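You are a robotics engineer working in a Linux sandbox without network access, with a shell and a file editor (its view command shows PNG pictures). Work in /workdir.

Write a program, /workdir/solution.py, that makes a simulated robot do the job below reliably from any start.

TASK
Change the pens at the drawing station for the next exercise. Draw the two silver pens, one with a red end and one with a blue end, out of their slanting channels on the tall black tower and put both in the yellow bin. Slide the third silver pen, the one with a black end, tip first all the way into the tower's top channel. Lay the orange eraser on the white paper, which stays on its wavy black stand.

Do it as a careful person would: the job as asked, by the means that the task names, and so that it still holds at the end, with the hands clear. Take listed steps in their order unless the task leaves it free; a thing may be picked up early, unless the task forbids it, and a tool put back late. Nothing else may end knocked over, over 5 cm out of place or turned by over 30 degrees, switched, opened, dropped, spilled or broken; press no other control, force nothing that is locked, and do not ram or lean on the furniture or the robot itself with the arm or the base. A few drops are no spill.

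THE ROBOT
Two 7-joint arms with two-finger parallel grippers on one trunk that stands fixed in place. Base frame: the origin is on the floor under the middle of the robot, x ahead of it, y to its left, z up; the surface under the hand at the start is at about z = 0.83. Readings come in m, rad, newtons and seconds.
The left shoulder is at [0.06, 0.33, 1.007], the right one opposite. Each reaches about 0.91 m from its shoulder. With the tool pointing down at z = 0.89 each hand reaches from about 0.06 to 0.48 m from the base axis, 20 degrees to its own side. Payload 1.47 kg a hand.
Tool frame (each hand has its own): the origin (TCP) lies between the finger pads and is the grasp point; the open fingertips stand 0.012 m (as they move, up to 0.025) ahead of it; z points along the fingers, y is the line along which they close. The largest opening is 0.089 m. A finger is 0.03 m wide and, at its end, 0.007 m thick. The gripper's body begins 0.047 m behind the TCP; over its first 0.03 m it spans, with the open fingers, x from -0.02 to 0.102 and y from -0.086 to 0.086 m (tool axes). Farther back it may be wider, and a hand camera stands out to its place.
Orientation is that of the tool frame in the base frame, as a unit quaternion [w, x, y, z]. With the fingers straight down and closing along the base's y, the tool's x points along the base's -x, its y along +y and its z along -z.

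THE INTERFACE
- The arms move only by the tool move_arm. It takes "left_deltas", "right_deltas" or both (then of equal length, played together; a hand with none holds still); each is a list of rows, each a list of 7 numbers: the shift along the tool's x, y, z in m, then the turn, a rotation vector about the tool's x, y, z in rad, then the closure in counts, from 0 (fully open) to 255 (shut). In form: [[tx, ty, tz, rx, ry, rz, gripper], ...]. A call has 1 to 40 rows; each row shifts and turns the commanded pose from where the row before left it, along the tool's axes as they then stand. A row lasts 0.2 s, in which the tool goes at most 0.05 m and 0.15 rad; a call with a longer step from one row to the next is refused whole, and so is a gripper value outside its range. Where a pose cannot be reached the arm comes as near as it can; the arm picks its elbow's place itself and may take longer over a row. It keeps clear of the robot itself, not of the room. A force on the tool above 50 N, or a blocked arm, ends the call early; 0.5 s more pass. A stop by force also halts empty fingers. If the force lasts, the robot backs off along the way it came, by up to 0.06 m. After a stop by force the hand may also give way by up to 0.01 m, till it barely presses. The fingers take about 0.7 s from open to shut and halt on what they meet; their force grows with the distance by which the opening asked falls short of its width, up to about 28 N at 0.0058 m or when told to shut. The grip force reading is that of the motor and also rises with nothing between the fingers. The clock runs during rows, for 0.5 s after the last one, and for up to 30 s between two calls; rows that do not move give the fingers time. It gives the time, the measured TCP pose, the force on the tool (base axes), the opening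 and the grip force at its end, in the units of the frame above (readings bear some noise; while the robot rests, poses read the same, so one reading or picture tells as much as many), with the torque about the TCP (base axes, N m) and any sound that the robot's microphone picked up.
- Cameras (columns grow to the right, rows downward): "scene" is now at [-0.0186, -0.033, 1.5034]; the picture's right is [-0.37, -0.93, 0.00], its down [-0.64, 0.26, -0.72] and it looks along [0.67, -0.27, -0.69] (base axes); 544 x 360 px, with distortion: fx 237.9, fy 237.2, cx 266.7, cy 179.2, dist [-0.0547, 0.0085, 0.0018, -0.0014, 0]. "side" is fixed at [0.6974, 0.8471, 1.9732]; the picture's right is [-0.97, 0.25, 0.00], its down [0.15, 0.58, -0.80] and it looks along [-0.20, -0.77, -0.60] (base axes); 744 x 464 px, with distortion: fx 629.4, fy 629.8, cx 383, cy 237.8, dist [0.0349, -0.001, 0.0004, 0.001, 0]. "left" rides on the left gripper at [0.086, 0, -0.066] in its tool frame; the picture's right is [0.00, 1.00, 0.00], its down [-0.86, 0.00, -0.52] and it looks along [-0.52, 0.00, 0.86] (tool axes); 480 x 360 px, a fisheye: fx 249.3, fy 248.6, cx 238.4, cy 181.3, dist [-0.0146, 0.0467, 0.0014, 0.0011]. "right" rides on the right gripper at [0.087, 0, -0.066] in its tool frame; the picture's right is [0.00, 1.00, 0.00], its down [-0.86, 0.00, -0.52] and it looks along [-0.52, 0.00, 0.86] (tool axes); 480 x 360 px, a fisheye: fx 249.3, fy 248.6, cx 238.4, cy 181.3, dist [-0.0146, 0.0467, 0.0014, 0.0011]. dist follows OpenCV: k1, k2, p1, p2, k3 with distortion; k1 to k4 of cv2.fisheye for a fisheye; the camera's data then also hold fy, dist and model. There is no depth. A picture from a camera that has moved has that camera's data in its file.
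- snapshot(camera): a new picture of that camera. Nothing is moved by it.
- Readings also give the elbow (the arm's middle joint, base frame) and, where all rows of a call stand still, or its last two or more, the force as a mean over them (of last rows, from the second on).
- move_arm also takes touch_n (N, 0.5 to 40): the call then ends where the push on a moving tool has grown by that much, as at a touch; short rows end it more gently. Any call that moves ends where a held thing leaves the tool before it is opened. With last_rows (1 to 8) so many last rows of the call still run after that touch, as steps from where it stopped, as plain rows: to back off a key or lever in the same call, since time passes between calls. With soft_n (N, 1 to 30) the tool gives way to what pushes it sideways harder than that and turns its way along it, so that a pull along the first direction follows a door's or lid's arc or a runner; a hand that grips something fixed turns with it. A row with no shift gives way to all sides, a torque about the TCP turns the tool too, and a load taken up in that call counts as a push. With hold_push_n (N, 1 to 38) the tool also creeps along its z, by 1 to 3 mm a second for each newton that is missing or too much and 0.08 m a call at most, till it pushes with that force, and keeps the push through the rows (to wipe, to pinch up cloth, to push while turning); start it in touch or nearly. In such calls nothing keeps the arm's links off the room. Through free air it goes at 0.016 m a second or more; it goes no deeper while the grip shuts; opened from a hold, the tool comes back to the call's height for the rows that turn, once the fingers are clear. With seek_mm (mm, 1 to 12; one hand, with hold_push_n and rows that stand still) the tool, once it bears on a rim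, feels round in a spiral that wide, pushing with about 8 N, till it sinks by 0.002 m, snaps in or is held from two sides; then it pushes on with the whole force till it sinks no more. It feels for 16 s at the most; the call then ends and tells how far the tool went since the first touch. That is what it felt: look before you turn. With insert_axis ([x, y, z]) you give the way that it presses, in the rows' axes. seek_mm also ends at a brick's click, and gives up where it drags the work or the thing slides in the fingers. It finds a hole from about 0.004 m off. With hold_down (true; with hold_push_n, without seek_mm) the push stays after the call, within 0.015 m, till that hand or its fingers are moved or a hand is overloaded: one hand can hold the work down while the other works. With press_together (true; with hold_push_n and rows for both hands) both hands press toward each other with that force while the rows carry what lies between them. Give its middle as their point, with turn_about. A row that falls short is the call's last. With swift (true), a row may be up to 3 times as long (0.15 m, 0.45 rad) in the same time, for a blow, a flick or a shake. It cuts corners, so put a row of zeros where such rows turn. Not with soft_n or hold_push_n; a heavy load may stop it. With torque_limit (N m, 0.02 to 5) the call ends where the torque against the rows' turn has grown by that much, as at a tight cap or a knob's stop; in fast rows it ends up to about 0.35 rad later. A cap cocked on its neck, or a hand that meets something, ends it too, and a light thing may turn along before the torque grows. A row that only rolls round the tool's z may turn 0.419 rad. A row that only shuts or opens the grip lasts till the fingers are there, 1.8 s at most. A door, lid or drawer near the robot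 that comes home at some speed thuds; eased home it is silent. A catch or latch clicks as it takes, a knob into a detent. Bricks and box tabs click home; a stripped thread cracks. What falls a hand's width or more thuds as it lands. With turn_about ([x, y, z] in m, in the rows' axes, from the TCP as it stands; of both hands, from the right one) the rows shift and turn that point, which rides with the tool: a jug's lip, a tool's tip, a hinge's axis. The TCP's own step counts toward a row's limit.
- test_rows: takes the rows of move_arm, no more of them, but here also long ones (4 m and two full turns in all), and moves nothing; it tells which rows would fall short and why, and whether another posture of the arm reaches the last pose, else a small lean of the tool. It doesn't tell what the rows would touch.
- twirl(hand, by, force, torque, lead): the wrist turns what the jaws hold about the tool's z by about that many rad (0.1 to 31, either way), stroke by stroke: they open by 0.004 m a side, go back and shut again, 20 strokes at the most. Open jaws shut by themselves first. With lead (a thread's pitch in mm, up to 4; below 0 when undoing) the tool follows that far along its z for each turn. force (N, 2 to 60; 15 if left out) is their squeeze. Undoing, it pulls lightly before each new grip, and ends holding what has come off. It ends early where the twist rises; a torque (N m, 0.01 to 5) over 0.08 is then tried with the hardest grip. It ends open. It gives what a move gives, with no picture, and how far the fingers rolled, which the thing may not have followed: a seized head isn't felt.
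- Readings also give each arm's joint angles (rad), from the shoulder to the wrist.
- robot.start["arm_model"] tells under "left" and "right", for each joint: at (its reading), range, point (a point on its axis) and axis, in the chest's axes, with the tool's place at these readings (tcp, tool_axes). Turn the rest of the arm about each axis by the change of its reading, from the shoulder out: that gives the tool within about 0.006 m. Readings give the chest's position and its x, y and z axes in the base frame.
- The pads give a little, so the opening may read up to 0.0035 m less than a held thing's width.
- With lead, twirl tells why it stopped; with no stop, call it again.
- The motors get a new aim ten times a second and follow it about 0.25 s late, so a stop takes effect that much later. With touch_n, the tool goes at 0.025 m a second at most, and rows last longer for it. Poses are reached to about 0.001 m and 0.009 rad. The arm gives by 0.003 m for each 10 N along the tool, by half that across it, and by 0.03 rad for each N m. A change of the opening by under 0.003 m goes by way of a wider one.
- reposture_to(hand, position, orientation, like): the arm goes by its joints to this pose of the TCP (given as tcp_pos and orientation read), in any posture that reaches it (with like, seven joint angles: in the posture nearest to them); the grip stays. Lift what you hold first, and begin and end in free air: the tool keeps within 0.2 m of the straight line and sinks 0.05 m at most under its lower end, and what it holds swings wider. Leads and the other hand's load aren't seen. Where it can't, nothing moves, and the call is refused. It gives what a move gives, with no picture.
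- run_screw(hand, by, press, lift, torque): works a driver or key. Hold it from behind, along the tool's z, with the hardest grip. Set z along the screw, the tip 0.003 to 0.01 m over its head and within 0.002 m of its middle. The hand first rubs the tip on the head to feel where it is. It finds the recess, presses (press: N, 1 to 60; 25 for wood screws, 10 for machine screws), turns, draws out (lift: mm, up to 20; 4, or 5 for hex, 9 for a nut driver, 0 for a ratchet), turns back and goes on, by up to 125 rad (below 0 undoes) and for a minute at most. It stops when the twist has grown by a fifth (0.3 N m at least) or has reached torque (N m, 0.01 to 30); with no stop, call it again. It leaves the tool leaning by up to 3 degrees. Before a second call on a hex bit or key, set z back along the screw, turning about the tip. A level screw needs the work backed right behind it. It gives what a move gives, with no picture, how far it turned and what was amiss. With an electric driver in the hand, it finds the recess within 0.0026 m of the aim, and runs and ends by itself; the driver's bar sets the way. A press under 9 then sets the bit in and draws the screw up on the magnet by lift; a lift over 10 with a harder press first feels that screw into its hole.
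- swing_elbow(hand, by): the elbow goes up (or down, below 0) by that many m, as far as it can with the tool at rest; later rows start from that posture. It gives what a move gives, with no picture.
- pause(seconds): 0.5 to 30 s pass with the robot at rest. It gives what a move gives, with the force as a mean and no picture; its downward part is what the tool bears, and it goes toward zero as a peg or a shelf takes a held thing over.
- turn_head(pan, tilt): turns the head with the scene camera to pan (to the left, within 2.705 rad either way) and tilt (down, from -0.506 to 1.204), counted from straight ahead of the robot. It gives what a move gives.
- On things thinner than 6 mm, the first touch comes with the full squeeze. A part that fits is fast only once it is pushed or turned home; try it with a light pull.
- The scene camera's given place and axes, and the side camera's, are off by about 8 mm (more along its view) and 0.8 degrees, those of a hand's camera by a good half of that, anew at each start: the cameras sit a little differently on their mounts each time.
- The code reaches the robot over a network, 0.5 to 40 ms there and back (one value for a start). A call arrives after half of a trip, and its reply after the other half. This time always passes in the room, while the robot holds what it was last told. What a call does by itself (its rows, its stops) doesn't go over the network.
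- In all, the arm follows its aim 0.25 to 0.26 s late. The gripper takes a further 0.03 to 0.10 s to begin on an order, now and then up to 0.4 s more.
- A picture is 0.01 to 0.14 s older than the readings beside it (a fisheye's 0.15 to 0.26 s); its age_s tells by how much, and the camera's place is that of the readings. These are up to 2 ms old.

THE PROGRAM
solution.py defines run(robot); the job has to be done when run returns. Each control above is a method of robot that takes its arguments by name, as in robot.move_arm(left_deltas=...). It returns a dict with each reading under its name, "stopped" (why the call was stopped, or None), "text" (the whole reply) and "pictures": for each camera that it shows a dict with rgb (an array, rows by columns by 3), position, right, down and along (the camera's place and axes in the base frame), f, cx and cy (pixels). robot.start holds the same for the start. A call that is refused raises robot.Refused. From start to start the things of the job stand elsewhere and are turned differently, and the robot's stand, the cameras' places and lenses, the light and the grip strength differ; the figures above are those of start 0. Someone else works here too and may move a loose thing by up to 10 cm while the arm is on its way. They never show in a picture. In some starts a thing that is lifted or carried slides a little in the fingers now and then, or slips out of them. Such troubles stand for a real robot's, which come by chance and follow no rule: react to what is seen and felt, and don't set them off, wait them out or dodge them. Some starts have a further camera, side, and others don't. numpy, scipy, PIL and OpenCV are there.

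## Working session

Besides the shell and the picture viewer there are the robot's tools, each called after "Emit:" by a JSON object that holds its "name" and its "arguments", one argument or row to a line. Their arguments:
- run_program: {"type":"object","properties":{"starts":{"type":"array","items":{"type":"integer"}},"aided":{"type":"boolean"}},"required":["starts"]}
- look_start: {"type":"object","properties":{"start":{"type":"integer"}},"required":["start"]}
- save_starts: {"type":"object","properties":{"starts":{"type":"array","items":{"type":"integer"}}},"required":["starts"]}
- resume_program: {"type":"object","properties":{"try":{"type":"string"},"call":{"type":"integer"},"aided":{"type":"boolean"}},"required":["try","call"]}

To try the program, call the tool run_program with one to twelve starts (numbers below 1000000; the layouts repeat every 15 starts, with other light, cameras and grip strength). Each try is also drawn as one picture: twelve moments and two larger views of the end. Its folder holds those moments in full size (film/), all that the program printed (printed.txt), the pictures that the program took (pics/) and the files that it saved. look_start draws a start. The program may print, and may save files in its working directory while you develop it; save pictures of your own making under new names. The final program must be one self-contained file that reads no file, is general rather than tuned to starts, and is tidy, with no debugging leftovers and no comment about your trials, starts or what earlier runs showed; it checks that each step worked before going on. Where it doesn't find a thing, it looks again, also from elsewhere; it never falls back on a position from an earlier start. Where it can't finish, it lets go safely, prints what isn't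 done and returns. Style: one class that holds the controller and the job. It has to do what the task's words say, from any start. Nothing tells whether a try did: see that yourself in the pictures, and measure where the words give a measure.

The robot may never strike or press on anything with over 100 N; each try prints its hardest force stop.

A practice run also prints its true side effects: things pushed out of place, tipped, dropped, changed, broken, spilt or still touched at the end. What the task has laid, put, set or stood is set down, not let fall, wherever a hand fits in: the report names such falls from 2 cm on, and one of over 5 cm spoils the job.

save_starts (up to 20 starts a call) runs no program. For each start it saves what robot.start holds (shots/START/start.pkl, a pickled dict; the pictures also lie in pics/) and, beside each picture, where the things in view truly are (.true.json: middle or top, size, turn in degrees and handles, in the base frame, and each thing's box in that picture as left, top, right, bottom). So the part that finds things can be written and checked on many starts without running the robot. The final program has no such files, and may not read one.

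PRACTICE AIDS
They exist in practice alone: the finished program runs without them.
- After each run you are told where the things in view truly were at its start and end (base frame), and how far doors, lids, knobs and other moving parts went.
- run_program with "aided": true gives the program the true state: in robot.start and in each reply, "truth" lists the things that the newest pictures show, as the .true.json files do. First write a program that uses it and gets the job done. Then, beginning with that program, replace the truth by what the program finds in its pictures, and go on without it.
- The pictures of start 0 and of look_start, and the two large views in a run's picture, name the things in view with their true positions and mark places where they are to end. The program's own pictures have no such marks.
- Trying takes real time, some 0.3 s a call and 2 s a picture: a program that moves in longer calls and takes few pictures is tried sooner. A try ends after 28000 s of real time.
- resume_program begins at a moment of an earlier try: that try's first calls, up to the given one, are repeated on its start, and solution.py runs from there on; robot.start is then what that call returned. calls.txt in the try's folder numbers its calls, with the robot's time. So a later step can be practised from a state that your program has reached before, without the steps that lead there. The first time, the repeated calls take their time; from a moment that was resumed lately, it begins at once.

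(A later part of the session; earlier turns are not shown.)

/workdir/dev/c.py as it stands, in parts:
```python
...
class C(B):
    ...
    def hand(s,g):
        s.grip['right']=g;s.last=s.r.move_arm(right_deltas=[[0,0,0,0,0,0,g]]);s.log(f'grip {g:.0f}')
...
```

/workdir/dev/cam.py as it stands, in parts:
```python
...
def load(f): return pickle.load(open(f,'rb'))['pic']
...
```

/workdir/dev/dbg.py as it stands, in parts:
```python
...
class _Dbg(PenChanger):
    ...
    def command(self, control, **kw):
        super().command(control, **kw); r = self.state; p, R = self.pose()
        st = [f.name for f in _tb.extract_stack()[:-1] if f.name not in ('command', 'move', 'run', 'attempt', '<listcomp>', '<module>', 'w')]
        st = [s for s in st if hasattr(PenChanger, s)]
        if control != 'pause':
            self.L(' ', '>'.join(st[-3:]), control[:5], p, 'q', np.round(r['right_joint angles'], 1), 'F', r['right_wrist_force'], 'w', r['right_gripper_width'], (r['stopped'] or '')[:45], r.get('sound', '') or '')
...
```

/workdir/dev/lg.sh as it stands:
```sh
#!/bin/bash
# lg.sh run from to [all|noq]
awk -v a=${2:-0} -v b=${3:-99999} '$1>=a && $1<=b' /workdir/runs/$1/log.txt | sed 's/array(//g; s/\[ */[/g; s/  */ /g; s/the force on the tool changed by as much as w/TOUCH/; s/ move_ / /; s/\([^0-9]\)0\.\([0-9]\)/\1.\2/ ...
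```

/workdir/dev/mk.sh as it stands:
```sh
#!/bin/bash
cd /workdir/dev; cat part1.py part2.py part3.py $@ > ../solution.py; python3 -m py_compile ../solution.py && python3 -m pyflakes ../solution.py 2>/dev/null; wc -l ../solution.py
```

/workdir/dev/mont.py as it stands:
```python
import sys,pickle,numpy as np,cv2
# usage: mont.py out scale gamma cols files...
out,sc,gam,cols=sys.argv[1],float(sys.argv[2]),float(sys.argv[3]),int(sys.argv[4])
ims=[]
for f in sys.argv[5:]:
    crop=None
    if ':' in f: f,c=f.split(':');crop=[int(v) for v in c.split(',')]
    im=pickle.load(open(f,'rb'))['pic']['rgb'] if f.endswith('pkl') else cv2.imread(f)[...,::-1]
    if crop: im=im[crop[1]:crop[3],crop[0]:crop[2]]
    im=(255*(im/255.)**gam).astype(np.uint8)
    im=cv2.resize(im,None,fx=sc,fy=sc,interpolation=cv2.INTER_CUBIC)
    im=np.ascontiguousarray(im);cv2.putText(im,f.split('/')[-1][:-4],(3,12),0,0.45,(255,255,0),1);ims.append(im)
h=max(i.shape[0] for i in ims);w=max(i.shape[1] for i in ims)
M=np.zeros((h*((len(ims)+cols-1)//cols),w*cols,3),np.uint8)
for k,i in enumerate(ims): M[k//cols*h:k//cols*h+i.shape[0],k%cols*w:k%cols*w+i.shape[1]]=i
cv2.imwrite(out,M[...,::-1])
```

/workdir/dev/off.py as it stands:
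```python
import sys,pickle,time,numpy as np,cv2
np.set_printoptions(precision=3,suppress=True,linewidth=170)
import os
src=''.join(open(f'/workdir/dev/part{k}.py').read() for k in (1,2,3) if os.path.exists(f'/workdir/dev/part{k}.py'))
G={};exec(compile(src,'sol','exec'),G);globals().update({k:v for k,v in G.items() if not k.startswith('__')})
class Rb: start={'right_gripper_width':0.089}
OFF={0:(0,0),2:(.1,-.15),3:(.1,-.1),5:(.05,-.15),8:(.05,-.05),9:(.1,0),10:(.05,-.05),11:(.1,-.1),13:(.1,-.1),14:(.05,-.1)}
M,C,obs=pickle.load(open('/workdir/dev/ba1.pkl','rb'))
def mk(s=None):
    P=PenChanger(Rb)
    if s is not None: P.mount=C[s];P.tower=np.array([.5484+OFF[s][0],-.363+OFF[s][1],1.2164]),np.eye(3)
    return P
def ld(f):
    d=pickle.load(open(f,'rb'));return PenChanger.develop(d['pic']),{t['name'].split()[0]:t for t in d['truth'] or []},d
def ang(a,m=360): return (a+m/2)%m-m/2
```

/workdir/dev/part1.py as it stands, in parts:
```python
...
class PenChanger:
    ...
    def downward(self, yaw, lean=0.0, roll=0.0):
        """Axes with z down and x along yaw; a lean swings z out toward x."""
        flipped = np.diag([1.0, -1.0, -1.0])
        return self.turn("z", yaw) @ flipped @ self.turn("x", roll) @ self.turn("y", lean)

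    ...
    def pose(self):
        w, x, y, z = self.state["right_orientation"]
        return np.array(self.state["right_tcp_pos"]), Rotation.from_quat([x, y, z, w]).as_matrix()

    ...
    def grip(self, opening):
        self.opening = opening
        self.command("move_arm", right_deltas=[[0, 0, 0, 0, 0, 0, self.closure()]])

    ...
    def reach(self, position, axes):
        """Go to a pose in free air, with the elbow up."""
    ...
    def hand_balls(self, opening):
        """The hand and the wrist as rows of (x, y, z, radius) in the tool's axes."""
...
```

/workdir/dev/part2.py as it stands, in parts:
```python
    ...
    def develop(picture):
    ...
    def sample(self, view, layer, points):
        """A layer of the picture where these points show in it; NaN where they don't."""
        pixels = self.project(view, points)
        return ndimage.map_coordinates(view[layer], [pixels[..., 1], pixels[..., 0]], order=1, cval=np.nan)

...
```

Emit:
{"name": "run_program", "arguments": {
  "starts": [24,25,27,26],
  "aided": true
}}

```text
start 24: the program ran to its end; ended at 714 s after 489 calls; force stops 0; side effects: none; picture: runs/023_start24/film.png
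truly, at the start (base frame, m): red plotting pen middle [0.725, -0.365, 1.187], turned -29.0 degrees; parts bin middle [0.502, -0.361, 0.892], turned -161.0 degrees; blue plotting pen middle [0.727, -0.362, 1.129], turned 35.0 degrees; black plotting pen middle [0.45, -0.112, 0.839], turned 90.0 degrees; top pen channel top [0.791, -0.363, 1.162], turned 0.0 degrees; eraser middle [0.374, -0.001, 0.836], turned -50.0 degrees; white paper middle [0.713, -0.01, 0.969]; aluminium cube middle [0.489, 0.347, 0.85], turned 91.0 degrees; aluminium cube middle [0.489, 0.305, 0.85], turned 90.0 degrees; aluminium cube middle [0.489, 0.389, 0.85], turned 89.0 degrees; aluminium cube middle [0.531, 0.347, 0.85], turned 91.0 degrees; aluminium cube middle [0.531, 0.305, 0.85], turned 89.0 degrees; aluminium cube middle [0.531, 0.389, 0.85], turned 89.0 degrees; silver cube tray middle [0.531, 0.347, 0.835], turned 90.0 degrees
truly, at the end (base frame, m): red plotting pen middle [0.564, -0.355, 0.843], turned -70.0 degrees; parts bin middle [0.502, -0.361, 0.892], turned -161.0 degrees; blue plotting pen middle [0.483, -0.377, 0.843], turned -162.0 degrees; black plotting pen middle [0.728, -0.364, 1.186], turned -78.0 degrees; top pen channel top [0.791, -0.363, 1.162], turned 0.0 degrees; eraser middle [0.691, -0.017, 0.97], turned 56.0 degrees; white paper middle [0.713, -0.009, 0.969]; reference pin middle [0.764, -0.165, 1.459], slid to 0.0 (shut 0.0, open 0.035); aluminium cube middle [0.489, 0.347, 0.85], turned 91.0 degrees; aluminium cube middle [0.489, 0.305, 0.85], turned 90.0 degrees; aluminium cube middle [0.489, 0.389, 0.85], turned 89.0 degrees; aluminium cube middle [0.531, 0.347, 0.85], turned 91.0 degrees; aluminium cube middle [0.531, 0.305, 0.85], turned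 89.0 degrees; aluminium cube middle [0.531, 0.389, 0.85], turned 89.0 degrees; silver cube tray middle [0.531, 0.347, 0.835], turned 90.0 degrees
truly, parts that move: reference pin slides from 0 (shut) to 35 (open) mm: 0 at the start, 0 to 0 on the way, 0 at the end
Setback: the red pen slipped out of the fingers
Setback: the black pen slipped out of the fingers
Setback: the black pen slipped out of the fingers
Setback: the black pen was not found
Setback: the hand cannot be lined up with the black pen
Setback: the fingers did not get the black pen as planned
Setback: the eraser slipped out of the fingers
Setback: the eraser slipped out of the fingers
The job is done.

start 25: the program ran to its end; ended at 821 s after 545 calls; force stops 0; side effects: none; picture: runs/023_start25/film.png
truly, at the start (base frame, m): red plotting pen middle [0.675, -0.415, 1.187], turned -29.0 degrees; parts bin middle [0.48, -0.477, 0.892], turned -1.0 degrees; blue plotting pen middle [0.677, -0.412, 1.129], turned 35.0 degrees; black plotting pen middle [0.4, -0.162, 0.839], turned 90.0 degrees; top pen channel top [0.741, -0.413, 1.162], turned 0.0 degrees; eraser middle [0.354, -0.301, 0.836], turned -159.0 degrees; white paper middle [0.663, -0.06, 0.969]; aluminium cube middle [0.439, 0.339, 0.85], turned 89.0 degrees; aluminium cube middle [0.439, 0.297, 0.85], turned 91.0 degrees; aluminium cube middle [0.481, 0.339, 0.85], turned 89.0 degrees; aluminium cube middle [0.481, 0.297, 0.85], turned 91.0 degrees; aluminium cube middle [0.439, 0.255, 0.85], turned 90.0 degrees; aluminium cube middle [0.481, 0.255, 0.85], turned 89.0 degrees; aluminium cube middle [0.523, 0.339, 0.85], turned 91.0 degrees; aluminium cube middle [0.523, 0.297, 0.85], turned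 90.0 degrees; aluminium cube middle [0.523, 0.255, 0.85], turned 89.0 degrees
truly, at the end (base frame, m): red plotting pen middle [0.44, -0.467, 0.843], turned -9.0 degrees; parts bin middle [0.479, -0.479, 0.892], turned -1.0 degrees; blue plotting pen middle [0.531, -0.472, 0.843], turned 3.0 degrees; black plotting pen middle [0.677, -0.412, 1.187], turned 96.0 degrees; top pen channel top [0.741, -0.413, 1.162], turned 0.0 degrees; eraser middle [0.634, -0.081, 0.971], turned -157.0 degrees; white paper middle [0.662, -0.061, 0.969]; reference pin middle [0.714, -0.215, 1.459], slid to 0.0 (shut 0.0, open 0.035); aluminium cube middle [0.439, 0.339, 0.85], turned 89.0 degrees; aluminium cube middle [0.439, 0.297, 0.85], turned 91.0 degrees; aluminium cube middle [0.481, 0.339, 0.85], turned 89.0 degrees; aluminium cube middle [0.481, 0.297, 0.85], turned 91.0 degrees; aluminium cube middle [0.439, 0.255, 0.85], turned 90.0 degrees; aluminium cube middle [0.481, 0.255, 0.85], turned 89.0 degrees; aluminium cube middle [0.523, 0.339, 0.85], turned 91.0 degrees; aluminium cube middle [0.523, 0.297, 0.85], turned 90.0 degrees
truly, parts that move: reference pin slides from 0 (shut) to 35 (open) mm: 0 at the start, 0 to 0 on the way, 0 at the end
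Setback: the black pen slipped out of the fingers
Setback: the black pen was not found
Setback: the black pen was not found
Setback: the hand cannot be lined up with the black pen
Setback: the fingers did not get the black pen as planned
Setback: the fingers did not get the black pen as planned
The job is done.

start 27: the program ran to its end; ended at 1059 s after 720 calls; force stops 0; side effects: none; picture: runs/023_start27/film.png
truly, at the start (base frame, m): red plotting pen middle [0.725, -0.515, 1.187], turned -29.0 degrees; parts bin middle [0.516, -0.507, 0.892], turned 179.0 degrees; blue plotting pen middle [0.727, -0.512, 1.129], turned 35.0 degrees; black plotting pen middle [0.45, -0.262, 0.839], turned 90.0 degrees; top pen channel top [0.791, -0.513, 1.162], turned 0.0 degrees; eraser middle [0.354, -0.25, 0.836], turned 111.0 degrees; white paper middle [0.713, -0.16, 0.969]; aluminium cube middle [0.489, 0.239, 0.85], turned 89.0 degrees; aluminium cube middle [0.489, 0.197, 0.85], turned 91.0 degrees; aluminium cube middle [0.531, 0.239, 0.85], turned 89.0 degrees; aluminium cube middle [0.489, 0.155, 0.85], turned 90.0 degrees
truly, at the end (base frame, m): red plotting pen middle [0.542, -0.531, 0.843], turned 170.0 degrees; parts bin middle [0.513, -0.518, 0.892], turned 180.0 degrees; blue plotting pen middle [0.531, -0.494, 0.843], turned 171.0 degrees; black plotting pen middle [0.728, -0.512, 1.186], turned 87.0 degrees; top pen channel top [0.791, -0.513, 1.162], turned 0.0 degrees; eraser middle [0.678, -0.182, 0.971], turned -137.0 degrees; white paper middle [0.713, -0.16, 0.969]; reference pin middle [0.764, -0.315, 1.459], slid to 0.0 (shut 0.0, open 0.035); aluminium cube middle [0.489, 0.239, 0.85], turned 89.0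 degrees; aluminium cube middle [0.489, 0.197, 0.85], turned 91.0 degrees; aluminium cube middle [0.531, 0.239, 0.85], turned 89.0 degrees; aluminium cube middle [0.489, 0.155, 0.85], turned 90.0 degrees
truly, parts that move: reference pin slides from 0 (shut) to 35 (open) mm: 0 at the start, 0 to 0 on the way, 0 at the end
Setback: the black pen slipped out of the fingers
Setback: the black pen was not found
Setback: the fingers did not get the black pen as planned
Setback: the fingers did not get the black pen as planned
Setback: the fingers did not get the black pen as planned
Setback: the hand cannot be lined up with the black pen
The job is done.

start 26: the program ran to its end; ended at 477 s after 298 calls; force stops 0; side effects: pen was dropped, not set down; picture: runs/023_start26/film.png
truly, at the start (base frame, m): red plotting pen middle [0.725, -0.465, 1.187], turned -29.0 degrees; parts bin middle [0.38, -0.484, 0.892], turned 6.0 degrees; blue plotting pen middle [0.727, -0.462, 1.129], turned 35.0 degrees; black plotting pen middle [0.45, -0.212, 0.839], turned 90.0 degrees; top pen channel top [0.791, -0.463, 1.162], turned 0.0 degrees; eraser middle [0.353, -0.269, 0.836], turned -47.0 degrees; white paper middle [0.713, -0.11, 0.969]; aluminium cube middle [0.489, 0.289, 0.85], turned 89.0 degrees; aluminium cube middle [0.489, 0.247, 0.85], turned 91.0 degrees; aluminium cube middle [0.489, 0.205, 0.85], turned 90.0 degrees; aluminium cube middle [0.531, 0.289, 0.85], turned 89.0 degrees; aluminium cube middle [0.531, 0.247, 0.85], turned 91.0 degrees; aluminium cube middle [0.531, 0.205, 0.85], turned 89.0 degrees
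truly, at the end (base frame, m): red plotting pen middle [0.4, -0.479, 0.843], turned -179.0 degrees; parts bin middle [0.382, -0.481, 0.892], turned 6.0 degrees; blue plotting pen middle [0.418, -0.49, 0.843], turned 179.0 degrees; black plotting pen middle [0.342, -0.51, 0.843], turned -166.0 degrees; top pen channel top [0.791, -0.463, 1.162], turned 0.0 degrees; eraser middle [0.696, -0.114, 0.969], turned 48.0 degrees; white paper middle [0.713, -0.11, 0.969]; reference pin middle [0.764, -0.265, 1.459], slid to 0.0 (shut 0.0, open 0.035); aluminium cube middle [0.489, 0.289, 0.85], turned 89.0 degrees; aluminium cube middle [0.489, 0.247, 0.85], turned 91.0 degrees; aluminium cube middle [0.489, 0.205, 0.85], turned 90.0 degrees; aluminium cube middle [0.531, 0.289, 0.85], turned 89.0 degrees; aluminium cube middle [0.531, 0.247, 0.85], turned 91.0 degrees; aluminium cube middle [0.531, 0.205, 0.85], turned 89.0 degrees
truly, parts that move: reference pin slides from 0 (shut) to 35 (open) mm: 0 at the start, 0 to 0 on the way, 0 at the end
Setback: the fingers did not get the black pen as planned
Setback: the black pen slipped out of the fingers
Setback: the black pen was not found
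Setback: there is no room to draw the black pen clear
Setback: there is no room to draw the black pen clear
Setback: there is no room to draw the black pen clear
Setback: there is no room to draw the black pen clear
Setback: there is no room to draw the black pen clear
Setback: there is no room to draw the black pen clear
Not done: the black pen is not all the way in the top channel
```

```bash
cd /workdir; python3 dev/drops.py 023 | cut -c1-150; for s in 24 25 27; do grep -n -B14 "FAIL load_pen the fingers did not" runs/023_start$s/log.txt | head -0; awk '/line_up$|line_up $/{buf=""} /SPOT (red|blue|black)|PLAN|pick_up |pick_up>grip|in_hand/{buf=buf"\n"$0} /FAIL load_pen the fingers/{print buf; print}' runs/023_start$s/log.txt | sed 's/array(//g; s/\[ */[/g; s/  */ /g; s/ q \[[^]]*\]//; s/\([^0-9]\)0\.\([0-9]\)/\1.\2/g' | grep -v "SPOT black" | cut -c1-125 | awk 'NF' | head -34; done
```

```text
start24 69.9 red REAL en>put_in_bin>set_down [-0.16  0.08  0.25] -> (array([-0.08,  0.01,  0.01]), 89, '009')
start24 69.9 red REAL en>put_in_bin>set_down [-0.16  0.08  0.25] -> (array([-0.08,  0.01,  0.01]), 89, '009')
start24 137.1 black REAL load_pen>pick_up>rise [-0.18  0.2   0.06] -> (array([-0.21,  0.25,  0.01]), 89, '015')
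start24 178.2 black forced load_pen>slide_in>grip [-0.17  0.02  0.25] -> (array([-0.13, -0.  ,  0.01]), 89, '020')
start24 617.7 eraser REAL travel>go_round>reach [-0.15  0.35  0.25] -> (array([-0.18,  0.36,  0.01]), 0, '076')
start24 657.4 eraser REAL travel>go_round>reach [-0.13  0.37  0.25] -> (array([-0.12,  0.36,  0.01]), 0, '083')
start25 155.7 black forced load_pen>slide_in>grip [-0.1  -0.04  0.25] -> (array([-0.11, -0.06,  0.01]), 89, '015')
start26 197.9 black forced load_pen>slide_in>grip [-0.31  0.    0.25] -> (array([-0.31, -0.05,  0.01]), 89, '022')
start27 153.5 black forced load_pen>slide_in>grip [-0.16  0.03  0.25] -> (array([-0.18, -0.02,  0.01]), 89, '015')
477.3 SPOT red pen False ([.563, -.355, .843], -70.0, 89)
477.3 SPOT blue pen False ([.483, -.378, .843], -161.0, 89)
477.3 PLAN 88 3.9 [.485 -.202 .859] z [.145 -.095 -.985] yaw 57 room .0038
480.2 load_pen>pick_up move_ [.477 -.196 .917] F [-.7, .6, .9] w .0305 
481.9 load_pen>pick_up move_ [.48 -.197 .901] F [-.1, -.3, 1.2] w .0305 stopped in row 1 (right hand): the force on t 
483.3 load_pen>pick_up>grip move_ [.479 -.198 .903] F [.3, .4, .1] w .0305 
500.0 PLAN 285 35.41 [.467 -.226 .875] z [0. 0. -1.] yaw 27 room .0066
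500.0 PLAN drag [.467 -.226 .875] [0. 0. -1.] 27 [-.03 .017 0. ] [0. 0. -1.]
540.3 SPOT red pen ([.563, -.352, .839]), -70) ([.564, -.355, .843], -70.0, 89)
540.3 SPOT blue pen ([.482, -.374, .839]), -72) ([.483, -.377, .843], -162.0, 89)
540.3 FAIL load_pen the fingers did not get the black pen as planned
575.7 SPOT red pen ([.437, -.467, .84 ]), 81) ([.439, -.466, .843], -9.0, 89)
575.7 SPOT blue pen ([.483, -.475, .84 ]), 72) ([.529, -.471, .843], 4.0, 89)
575.7 PLAN 40 4.13 [.494 -.428 .86 ] z [.165 -.053 -.985] yaw -108 room .004
578.4 load_pen>pick_up move_ [.483 -.426 .918] F [.7, -.2, -.5] w .031 
581.5 load_pen>pick_up move_ [.494 -.426 .869] F [-.1, -.7, -.1] w .031 stopped in row 2 (right hand): the force on t 
582.9 load_pen>pick_up>grip move_ [.493 -.426 .871] F [.7, .4, -.2] w .031 
593.1 PLAN 14 36.25 [.474 -.507 .873] z [0. 0. -1.] yaw -78 room .0186
593.1 PLAN drag [.474 -.507 .873] [0. 0. -1.] -78 [-.008 .013 0. ] [0. 0. -1.]
623.1 SPOT red pen ([.44 , -.467, .84 ]), 81) ([.439, -.466, .843], -9.0, 89)
623.1 SPOT blue pen ([.531, -.472, .84 ]), 93) ([.53, -.471, .843], 3.0, 89)
623.1 FAIL load_pen the fingers did not get the black pen as planned
678.6 SPOT red pen False ([.44, -.467, .843], -9.0, 89)
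678.6 SPOT blue pen False ([.531, -.472, .843], 3.0, 89)
678.6 PLAN 77 2.32 [.442 -.316 .86 ] z [.15 -.088 -.985] yaw 59 room .0109
681.2 load_pen>pick_up move_ [.434 -.31 .918] F [.7, .2, -.2] w .0304 
684.0 load_pen>pick_up move_ [.441 -.316 .872] F [.2, .0, .2] w .0304 stopped in row 2 (right hand): the force on t 
685.5 load_pen>pick_up>grip move_ [.44 -.316 .874] F [.5, -.4, -.4] w .0304 
697.2 PLAN 258 35.98 [.467 -.284 .873] z [0. 0. -1.] yaw -1 room .0155
697.2 PLAN drag [.467 -.284 .873] [0. 0. -1.] -1 [-.035 .061 0. ] [0. 0. -1.]
731.7 SPOT red pen False ([.44, -.467, .843], -9.0, 89)
731.7 SPOT blue pen False ([.531, -.472, .843], 3.0, 89)
731.7 FAIL load_pen the fingers did not get the black pen as planned
397.4 SPOT red pen ([.543, -.532, .839]), -96) ([.542, -.533, .843], 174.0, 89)
397.4 SPOT blue pen ([.537, -.504, .839]), -88) ([.527, -.503, .843], 175.0, 89)
397.4 PLAN 16 9.32 [.5 -.538 .86 ] z [-.171 .031 -.985] yaw 80 room .0022
400.3 load_pen>pick_up move_ [.511 -.54 .919] F [.8, 1.7, -.6] w .0307 
403.0 load_pen>pick_up move_ [.503 -.538 .877] F [-.9, .0, .0] w .0307 stopped in row 2 (right hand): the force on t 
404.4 load_pen>pick_up>grip move_ [.503 -.538 .879] F [-.4, .2, .2] w .0307 
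424.8 PLAN 29 35.12 [.507 -.446 .875] z [0. 0. -1.] yaw -70 room .0091
424.8 PLAN drag [.507 -.446 .875] [0. 0. -1.] -70 [0. .015 0. ] [0. 0. -1.]
463.5 SPOT red pen ([.542, -.532, .839]), -98) ([.543, -.533, .843], 174.0, 89)
463.5 SPOT blue pen ([.54 , -.495, .839]), -88) ([.528, -.496, .843], 175.0, 89)
463.5 FAIL load_pen the fingers did not get the black pen as planned
487.5 SPOT red pen ([.543, -.532, .839]), -97) ([.543, -.533, .843], 174.0, 89)
487.5 SPOT blue pen ([.546, -.504, .839]), 68) ([.528, -.496, .843], 175.0, 89)
487.5 PLAN 44 3.27 [.508 -.462 .856] z [0. 0. -1.] yaw -99 room .001
490.2 load_pen>pick_up move_ [.509 -.462 .916] F [-.6, .2, .6] w .0307 
491.5 load_pen>pick_up move_ [.509 -.462 .909] F [.2, -.2, 1.1] w .0307 stopped in row 1 (right hand): the force on t 
492.9 load_pen>pick_up>grip move_ [.509 -.463 .911] F [-.1, -.3, .4] w .0307 
510.1 PLAN 42 35.59 [.51 -.431 .875] z [0. 0. -1.] yaw -99 room .0054
510.1 PLAN drag [.505 -.463 .872] [0. 0. -1.] -69 [.007 .013 0. ] [0. 0. -1.]
549.2 SPOT red pen ([.544, -.531, .839]), -98) ([.542, -.532, .843], 173.0, 89)
549.2 SPOT blue pen ([.548, -.494, .839]), -83) ([.528, -.495, .843], 172.0, 89)
549.2 FAIL load_pen the fingers did not get the black pen as planned
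558.8 SPOT red pen ([.539, -.534, .839]), 83) ([.542, -.532, .843], 173.0, 89)
558.8 SPOT blue pen ([.548, -.493, .839]), -83) ([.528, -.495, .843], 172.0, 89)
558.8 PLAN 23 7.61 [.51 -.49 .856] z [0. 0. -1.] yaw -97 room .0001
561.7 load_pen>pick_up move_ [.509 -.49 .915] F [-.3, .8, .4] w .0307 
564.3 load_pen>pick_up move_ [.511 -.491 .875] F [-.6, -.5, 1.4] w .0307 stopped in row 2 (right hand): the force on t 
565.9 load_pen>pick_up>grip move_ [.51 -.491 .877] F [.5, .3, .0] w .0307 
598.1 FAIL load_pen the fingers did not get the black pen as planned
```

```bash
cd /workdir; dev/lg.sh 023_start25 640 700 | grep -v "red pen\|blue pen\|eraser" | cut -c1-150; dev/lg.sh 023_start24 440 495 | grep -v "red pen\|blue pen\|eraser"| cut -c1-150;  python3 dev/mont.py /tmp/m.png 1.0 0.8 3 $(dev/lg.sh 023_start25 670 680 | grep -o "v[0-9]* line_up" | head -1 | cut -c1-4 | sed 's#.*#runs/023_start25/&.pkl#') $(dev/lg.sh 023_start24 470 480 | grep -o "v[0-9]* line_up" | head -1 | cut -c1-4 | sed 's#.*#runs/023_start24/&.pkl#') $(dev/lg.sh 023_start27 485 490 | grep -o "v[0-9]* line_up" | head -1 | cut -c1-4 | sed 's#.*#runs/023_start27/&.pkl#')
```

```text
643.4 PLAN 97 1.6 [.458 -.285 .855] z [0. 0. -1.] yaw 60 room .0062
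657.7 load_pen>lay_aside>set_down [.46 -.287 .866] F [.5, -.4, .4] w .0157 stopped in row 3 (right hand): the force on t 
662.8 RET set_down True 
662.8 RET lay_aside None 
666.2 LOOK v086 find 
666.2 SPOT black pen ([.467, -.283, .84 ]), 60) ([.466, -.283, .839], 59.0, 89)
669.0 LOOK v087 confirm 
669.0 SPOT black pen ([.468, -.284, .84 ]), 59) ([.466, -.283, .839], 59.0, 89)
671.8 LOOK v088 confirm 
671.8 SPOT black pen ([.466, -.284, .84 ]), 60) ([.466, -.283, .839], 59.0, 89)
671.8 SPOT3 black pen ([.466, -.284, .84 ]), 59, 0) ([.466, -.283, .839], 59.0, 89)
671.8 PLAN 68 2.32 [.442 -.318 .86 ] z [.15 -.088 -.985] yaw 59 room .0108
678.6 LOOK v089 line_up 
678.6 PLAN 77 2.32 [.442 -.316 .86 ] z [.15 -.088 -.985] yaw 59 room .0109
684.0 load_pen>pick_up [.441 -.316 .872] F [.2, .0, .2] w .0304 stopped in row 2 (right hand): the force on t 
691.8 LOOK v090 find 
691.8 SPOT black pen ([.468, -.284, .84 ]), 59) ([.466, -.283, .839], 59.0, 89)
694.5 LOOK v091 confirm 
694.5 SPOT black pen ([.468, -.284, .84 ]), 59) ([.466, -.283, .839], 59.0, 89)
697.2 LOOK v092 confirm 
697.2 SPOT black pen ([.467, -.283, .84 ]), 60) ([.466, -.283, .839], 59.0, 89)
697.2 SPOT3 black pen ([.467, -.284, .84 ]), 59, 0) ([.466, -.283, .839], 59.0, 89)
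697.2 PLAN 258 35.98 [.467 -.284 .873] z [0. 0. -1.] yaw -1 room .0155
697.2 PLAN drag [.467 -.284 .873] [0. 0. -1.] -1 [-.035 .061 0. ] [0. 0. -1.]
448.4 load_pen>lay_aside>set_down [.527 -.139 .862] F [.3, .1, -1.1] w .0156 stopped in row 3 (right hand): the force on t 
453.6 RET set_down True 
453.6 RET lay_aside None 
460.0 LOOK v059 find 
460.0 SPOT black pen ([.51 , -.168, .839]), 57) ([.512, -.17, .839], -123.0, 89)
464.0 LOOK v060 confirm 
464.0 SPOT black pen ([.51 , -.168, .839]), 57) ([.512, -.17, .839], -123.0, 89)
468.5 LOOK v061 confirm 
468.5 SPOT black pen ([.51 , -.167, .839]), 57) ([.512, -.17, .839], -123.0, 89)
468.5 SPOT3 black pen ([.51 , -.168, .839]), 57, 0) ([.512, -.17, .839], -123.0, 89)
468.5 PLAN 80 3.63 [.485 -.201 .859] z [.146 -.095 -.985] yaw 57 room .0045
477.3 LOOK v062 line_up 
477.3 PLAN 88 3.9 [.485 -.202 .859] z [.145 -.095 -.985] yaw 57 room .0038
481.9 load_pen>pick_up [.48 -.197 .901] F [-.1, -.3, 1.2] w .0305 stopped in row 1 (right hand): the force on t 
490.3 LOOK v063 find 
490.3 SPOT black pen ([.51 , -.168, .839]), 57) ([.512, -.17, .839], -123.0, 89)
494.1 LOOK v064 confirm 
494.1 SPOT black pen ([.51 , -.168, .839]), 57) ([.512, -.17, .839], -123.0, 89)
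```

View /tmp/m.png

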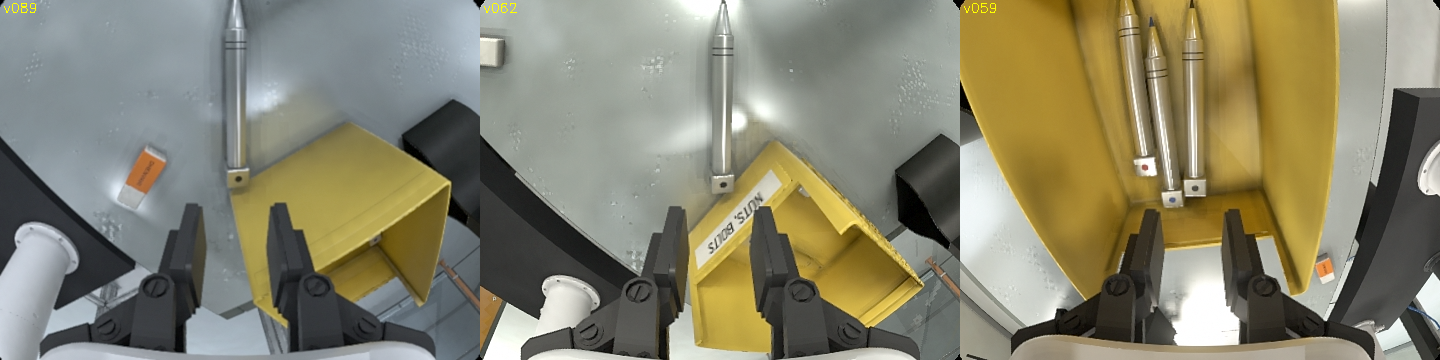

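```bash
cd /workdir/dev; cat > hand.py <<'E'
def run(robot):
    P = _Dbg(robot); out = []
    P.reach(np.array([0.35, -0.16, 1.14]), P.downward(-90))
    A = np.c_[(0, .515, .857), (-1, 0, 0), (0, -.857, .515)]
    x, y, z, w = Rotation.from_matrix(A).as_quat().tolist()
    try: robot.reposture_to(hand='left', position=[0.35, 0.02, 1.17], orientation=[w, x, y, z])
    except robot.Refused as e:
        print(e); A = np.c_[(0, -.515, -.857), (1, 0, 0), (0, -.857, -.515)]; A[:, 0] = (0, .515, -.857); A[:, 1] = np.cross(A[:, 2], A[:, 0])
        x, y, z, w = Rotation.from_matrix(A).as_quat().tolist()
        robot.reposture_to(hand='left', position=[0.35, 0.02, 1.25], orientation=[w, x, y, z])
    for yaw, ops in ((-90, (0, 0.016, 0.031, 0.044)), (0, (0.031,))):
        P.reach(np.array([0.35, -0.16, 1.14]), P.downward(yaw))
        for op in ops:
            P.grip(op); P.command('pause', seconds=1)
            out.append((P.pose(), P.state['right_gripper_width'], robot.snapshot(camera='left')['pictures']['left']))
    _pk.dump(out, open('hand.pkl', 'wb'))
E
./mk.sh dbg.py hand.py; python3 - <<'E'
import pickle
d=pickle.load(open('/workdir/runs/023_start27/v059.pkl','rb'));print([t for t in d['truth'] if 'bin' in t['name']],d['places']['bin'])
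E
```

```text
1405 ../solution.py
[{'name': 'parts bin', 'centre': [0.516, -0.52, 0.892], 'size': [0.15, 0.235, 0.125], 'yaw': 180.0, 'tilt': 0, 'foot_top_z': [0.83, 0.955], 'handles': [[0.517, -0.405, 0.895]]}] (array([ 0.51757874, -0.51966677,  0.83046161]), array([[ 2.22044605e-16,  1.00000000e+00,  0.00000000e+00],
       [ 1.00000000e+00, -2.22044605e-16,  0.00000000e+00],
       [ 0.00000000e+00,  0.00000000e+00, -1.00000000e+00]]))
```

Emit:
{"name": "run_program", "arguments": {
  "starts": [0],
  "aided": true
}}

```text
start 0: the program ran to its end; ended at 29 s after 20 calls; force stops 0; side effects: none; picture: runs/024_start0/film.png
truly, at the start (base frame, m): red plotting pen middle [0.625, -0.365, 1.187], turned -29.0 degrees; parts bin middle [0.296, -0.487, 0.892], turned 87.0 degrees; blue plotting pen middle [0.627, -0.362, 1.129], turned 35.0 degrees; black plotting pen middle [0.35, -0.112, 0.839], turned 90.0 degrees; top pen channel top [0.691, -0.363, 1.162], turned 0.0 degrees; eraser middle [0.279, 0.008, 0.836], turned 97.0 degrees; white paper middle [0.613, -0.01, 0.969]; aluminium cube middle [0.389, 0.347, 0.85], turned 91.0 degrees; aluminium cube middle [0.389, 0.305, 0.85], turned 90.0 degrees; aluminium cube middle [0.389, 0.389, 0.85], turned 89.0 degrees; aluminium cube middle [0.431, 0.347, 0.85], turned 91.0 degrees; aluminium cube middle [0.431, 0.305, 0.85], turned 89.0 degrees; aluminium cube middle [0.431, 0.389, 0.85], turned 89.0 degrees; aluminium cube middle [0.473, 0.347, 0.85], turned 90.0 degrees; aluminium cube middle [0.473, 0.305, 0.85], turned 89.0 degrees; silver cube tray middle [0.431, 0.347, 0.835], turned 90.0 degrees
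truly, at the end (base frame, m): red plotting pen middle [0.625, -0.365, 1.187], turned -29.0 degrees; parts bin middle [0.296, -0.487, 0.892], turned 87.0 degrees; blue plotting pen middle [0.627, -0.362, 1.129], turned 35.0 degrees; black plotting pen middle [0.35, -0.112, 0.839], turned 90.0 degrees; top pen channel top [0.691, -0.363, 1.162], turned 0.0 degrees; eraser middle [0.279, 0.008, 0.836], turned 97.0 degrees; white paper middle [0.613, -0.01, 0.969]; aluminium cube middle [0.586, -0.402, 0.971], turned 90.0 degrees; reference pin middle [0.664, -0.165, 1.459], slid to 0.0 (shut 0.0, open 0.035)
truly, parts that move: reference pin slides from 0 (shut) to 35 (open) mm: 0 at the start, 0 to 0 on the way, 0 at the end
it found no way there; nothing moved
```

```bash
cd /workdir/dev; cat > ot16.py <<'E'
from off import *
out=pickle.load(open('/workdir/runs/024_start0/hand.pkl','rb'));P=mk();ims=[]
for k,((p,A),w,pic) in enumerate(out):
    if k==1: continue
    v=P.develop(pic);side=k==4;s=0.0004
    u,z=np.meshgrid(np.arange(-0.09,0.13,s) if side else np.arange(-0.09,0.09,s),np.arange(-0.22,0.04,s))
    pts=p+np.stack([u*side,u*(not side),z],-1)@A.T
    im=np.dstack([np.nan_to_num(P.sample(v,l,pts)) for l in 'bgr']);im=(255*(np.clip(im,0,255)/255)**0.6).astype(np.uint8).copy()
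    for b in P.hand_balls(w): cv2.circle(im,(int((b[0 if side else 1]+0.09)/s),int((b[2]+0.22)/s)),int(b[3]/s),(0,255,0),1)
    for t in np.arange(-0.08,0.13,0.02): cv2.line(im,(int((t+.09)/s),0),(int((t+.09)/s),12),(0,0,255),2)
    for t in np.arange(-0.2,0.04,0.02): cv2.line(im,(0,int((t+.22)/s)),(12,int((t+.22)/s)),(0,0,255),2)
    ims.append(im);print(w,p,v['position'])
cv2.imwrite('/tmp/m.png',np.hstack(ims))
E
python3 ot16.py
```

```text
0.0 [ 0.349 -0.16   1.14 ] [0.349 0.122 1.212]
0.0307 [ 0.349 -0.16   1.14 ] [0.349 0.122 1.212]
0.044 [ 0.349 -0.16   1.14 ] [0.349 0.122 1.212]
0.0308 [ 0.351 -0.159  1.139] [0.349 0.122 1.212]
```

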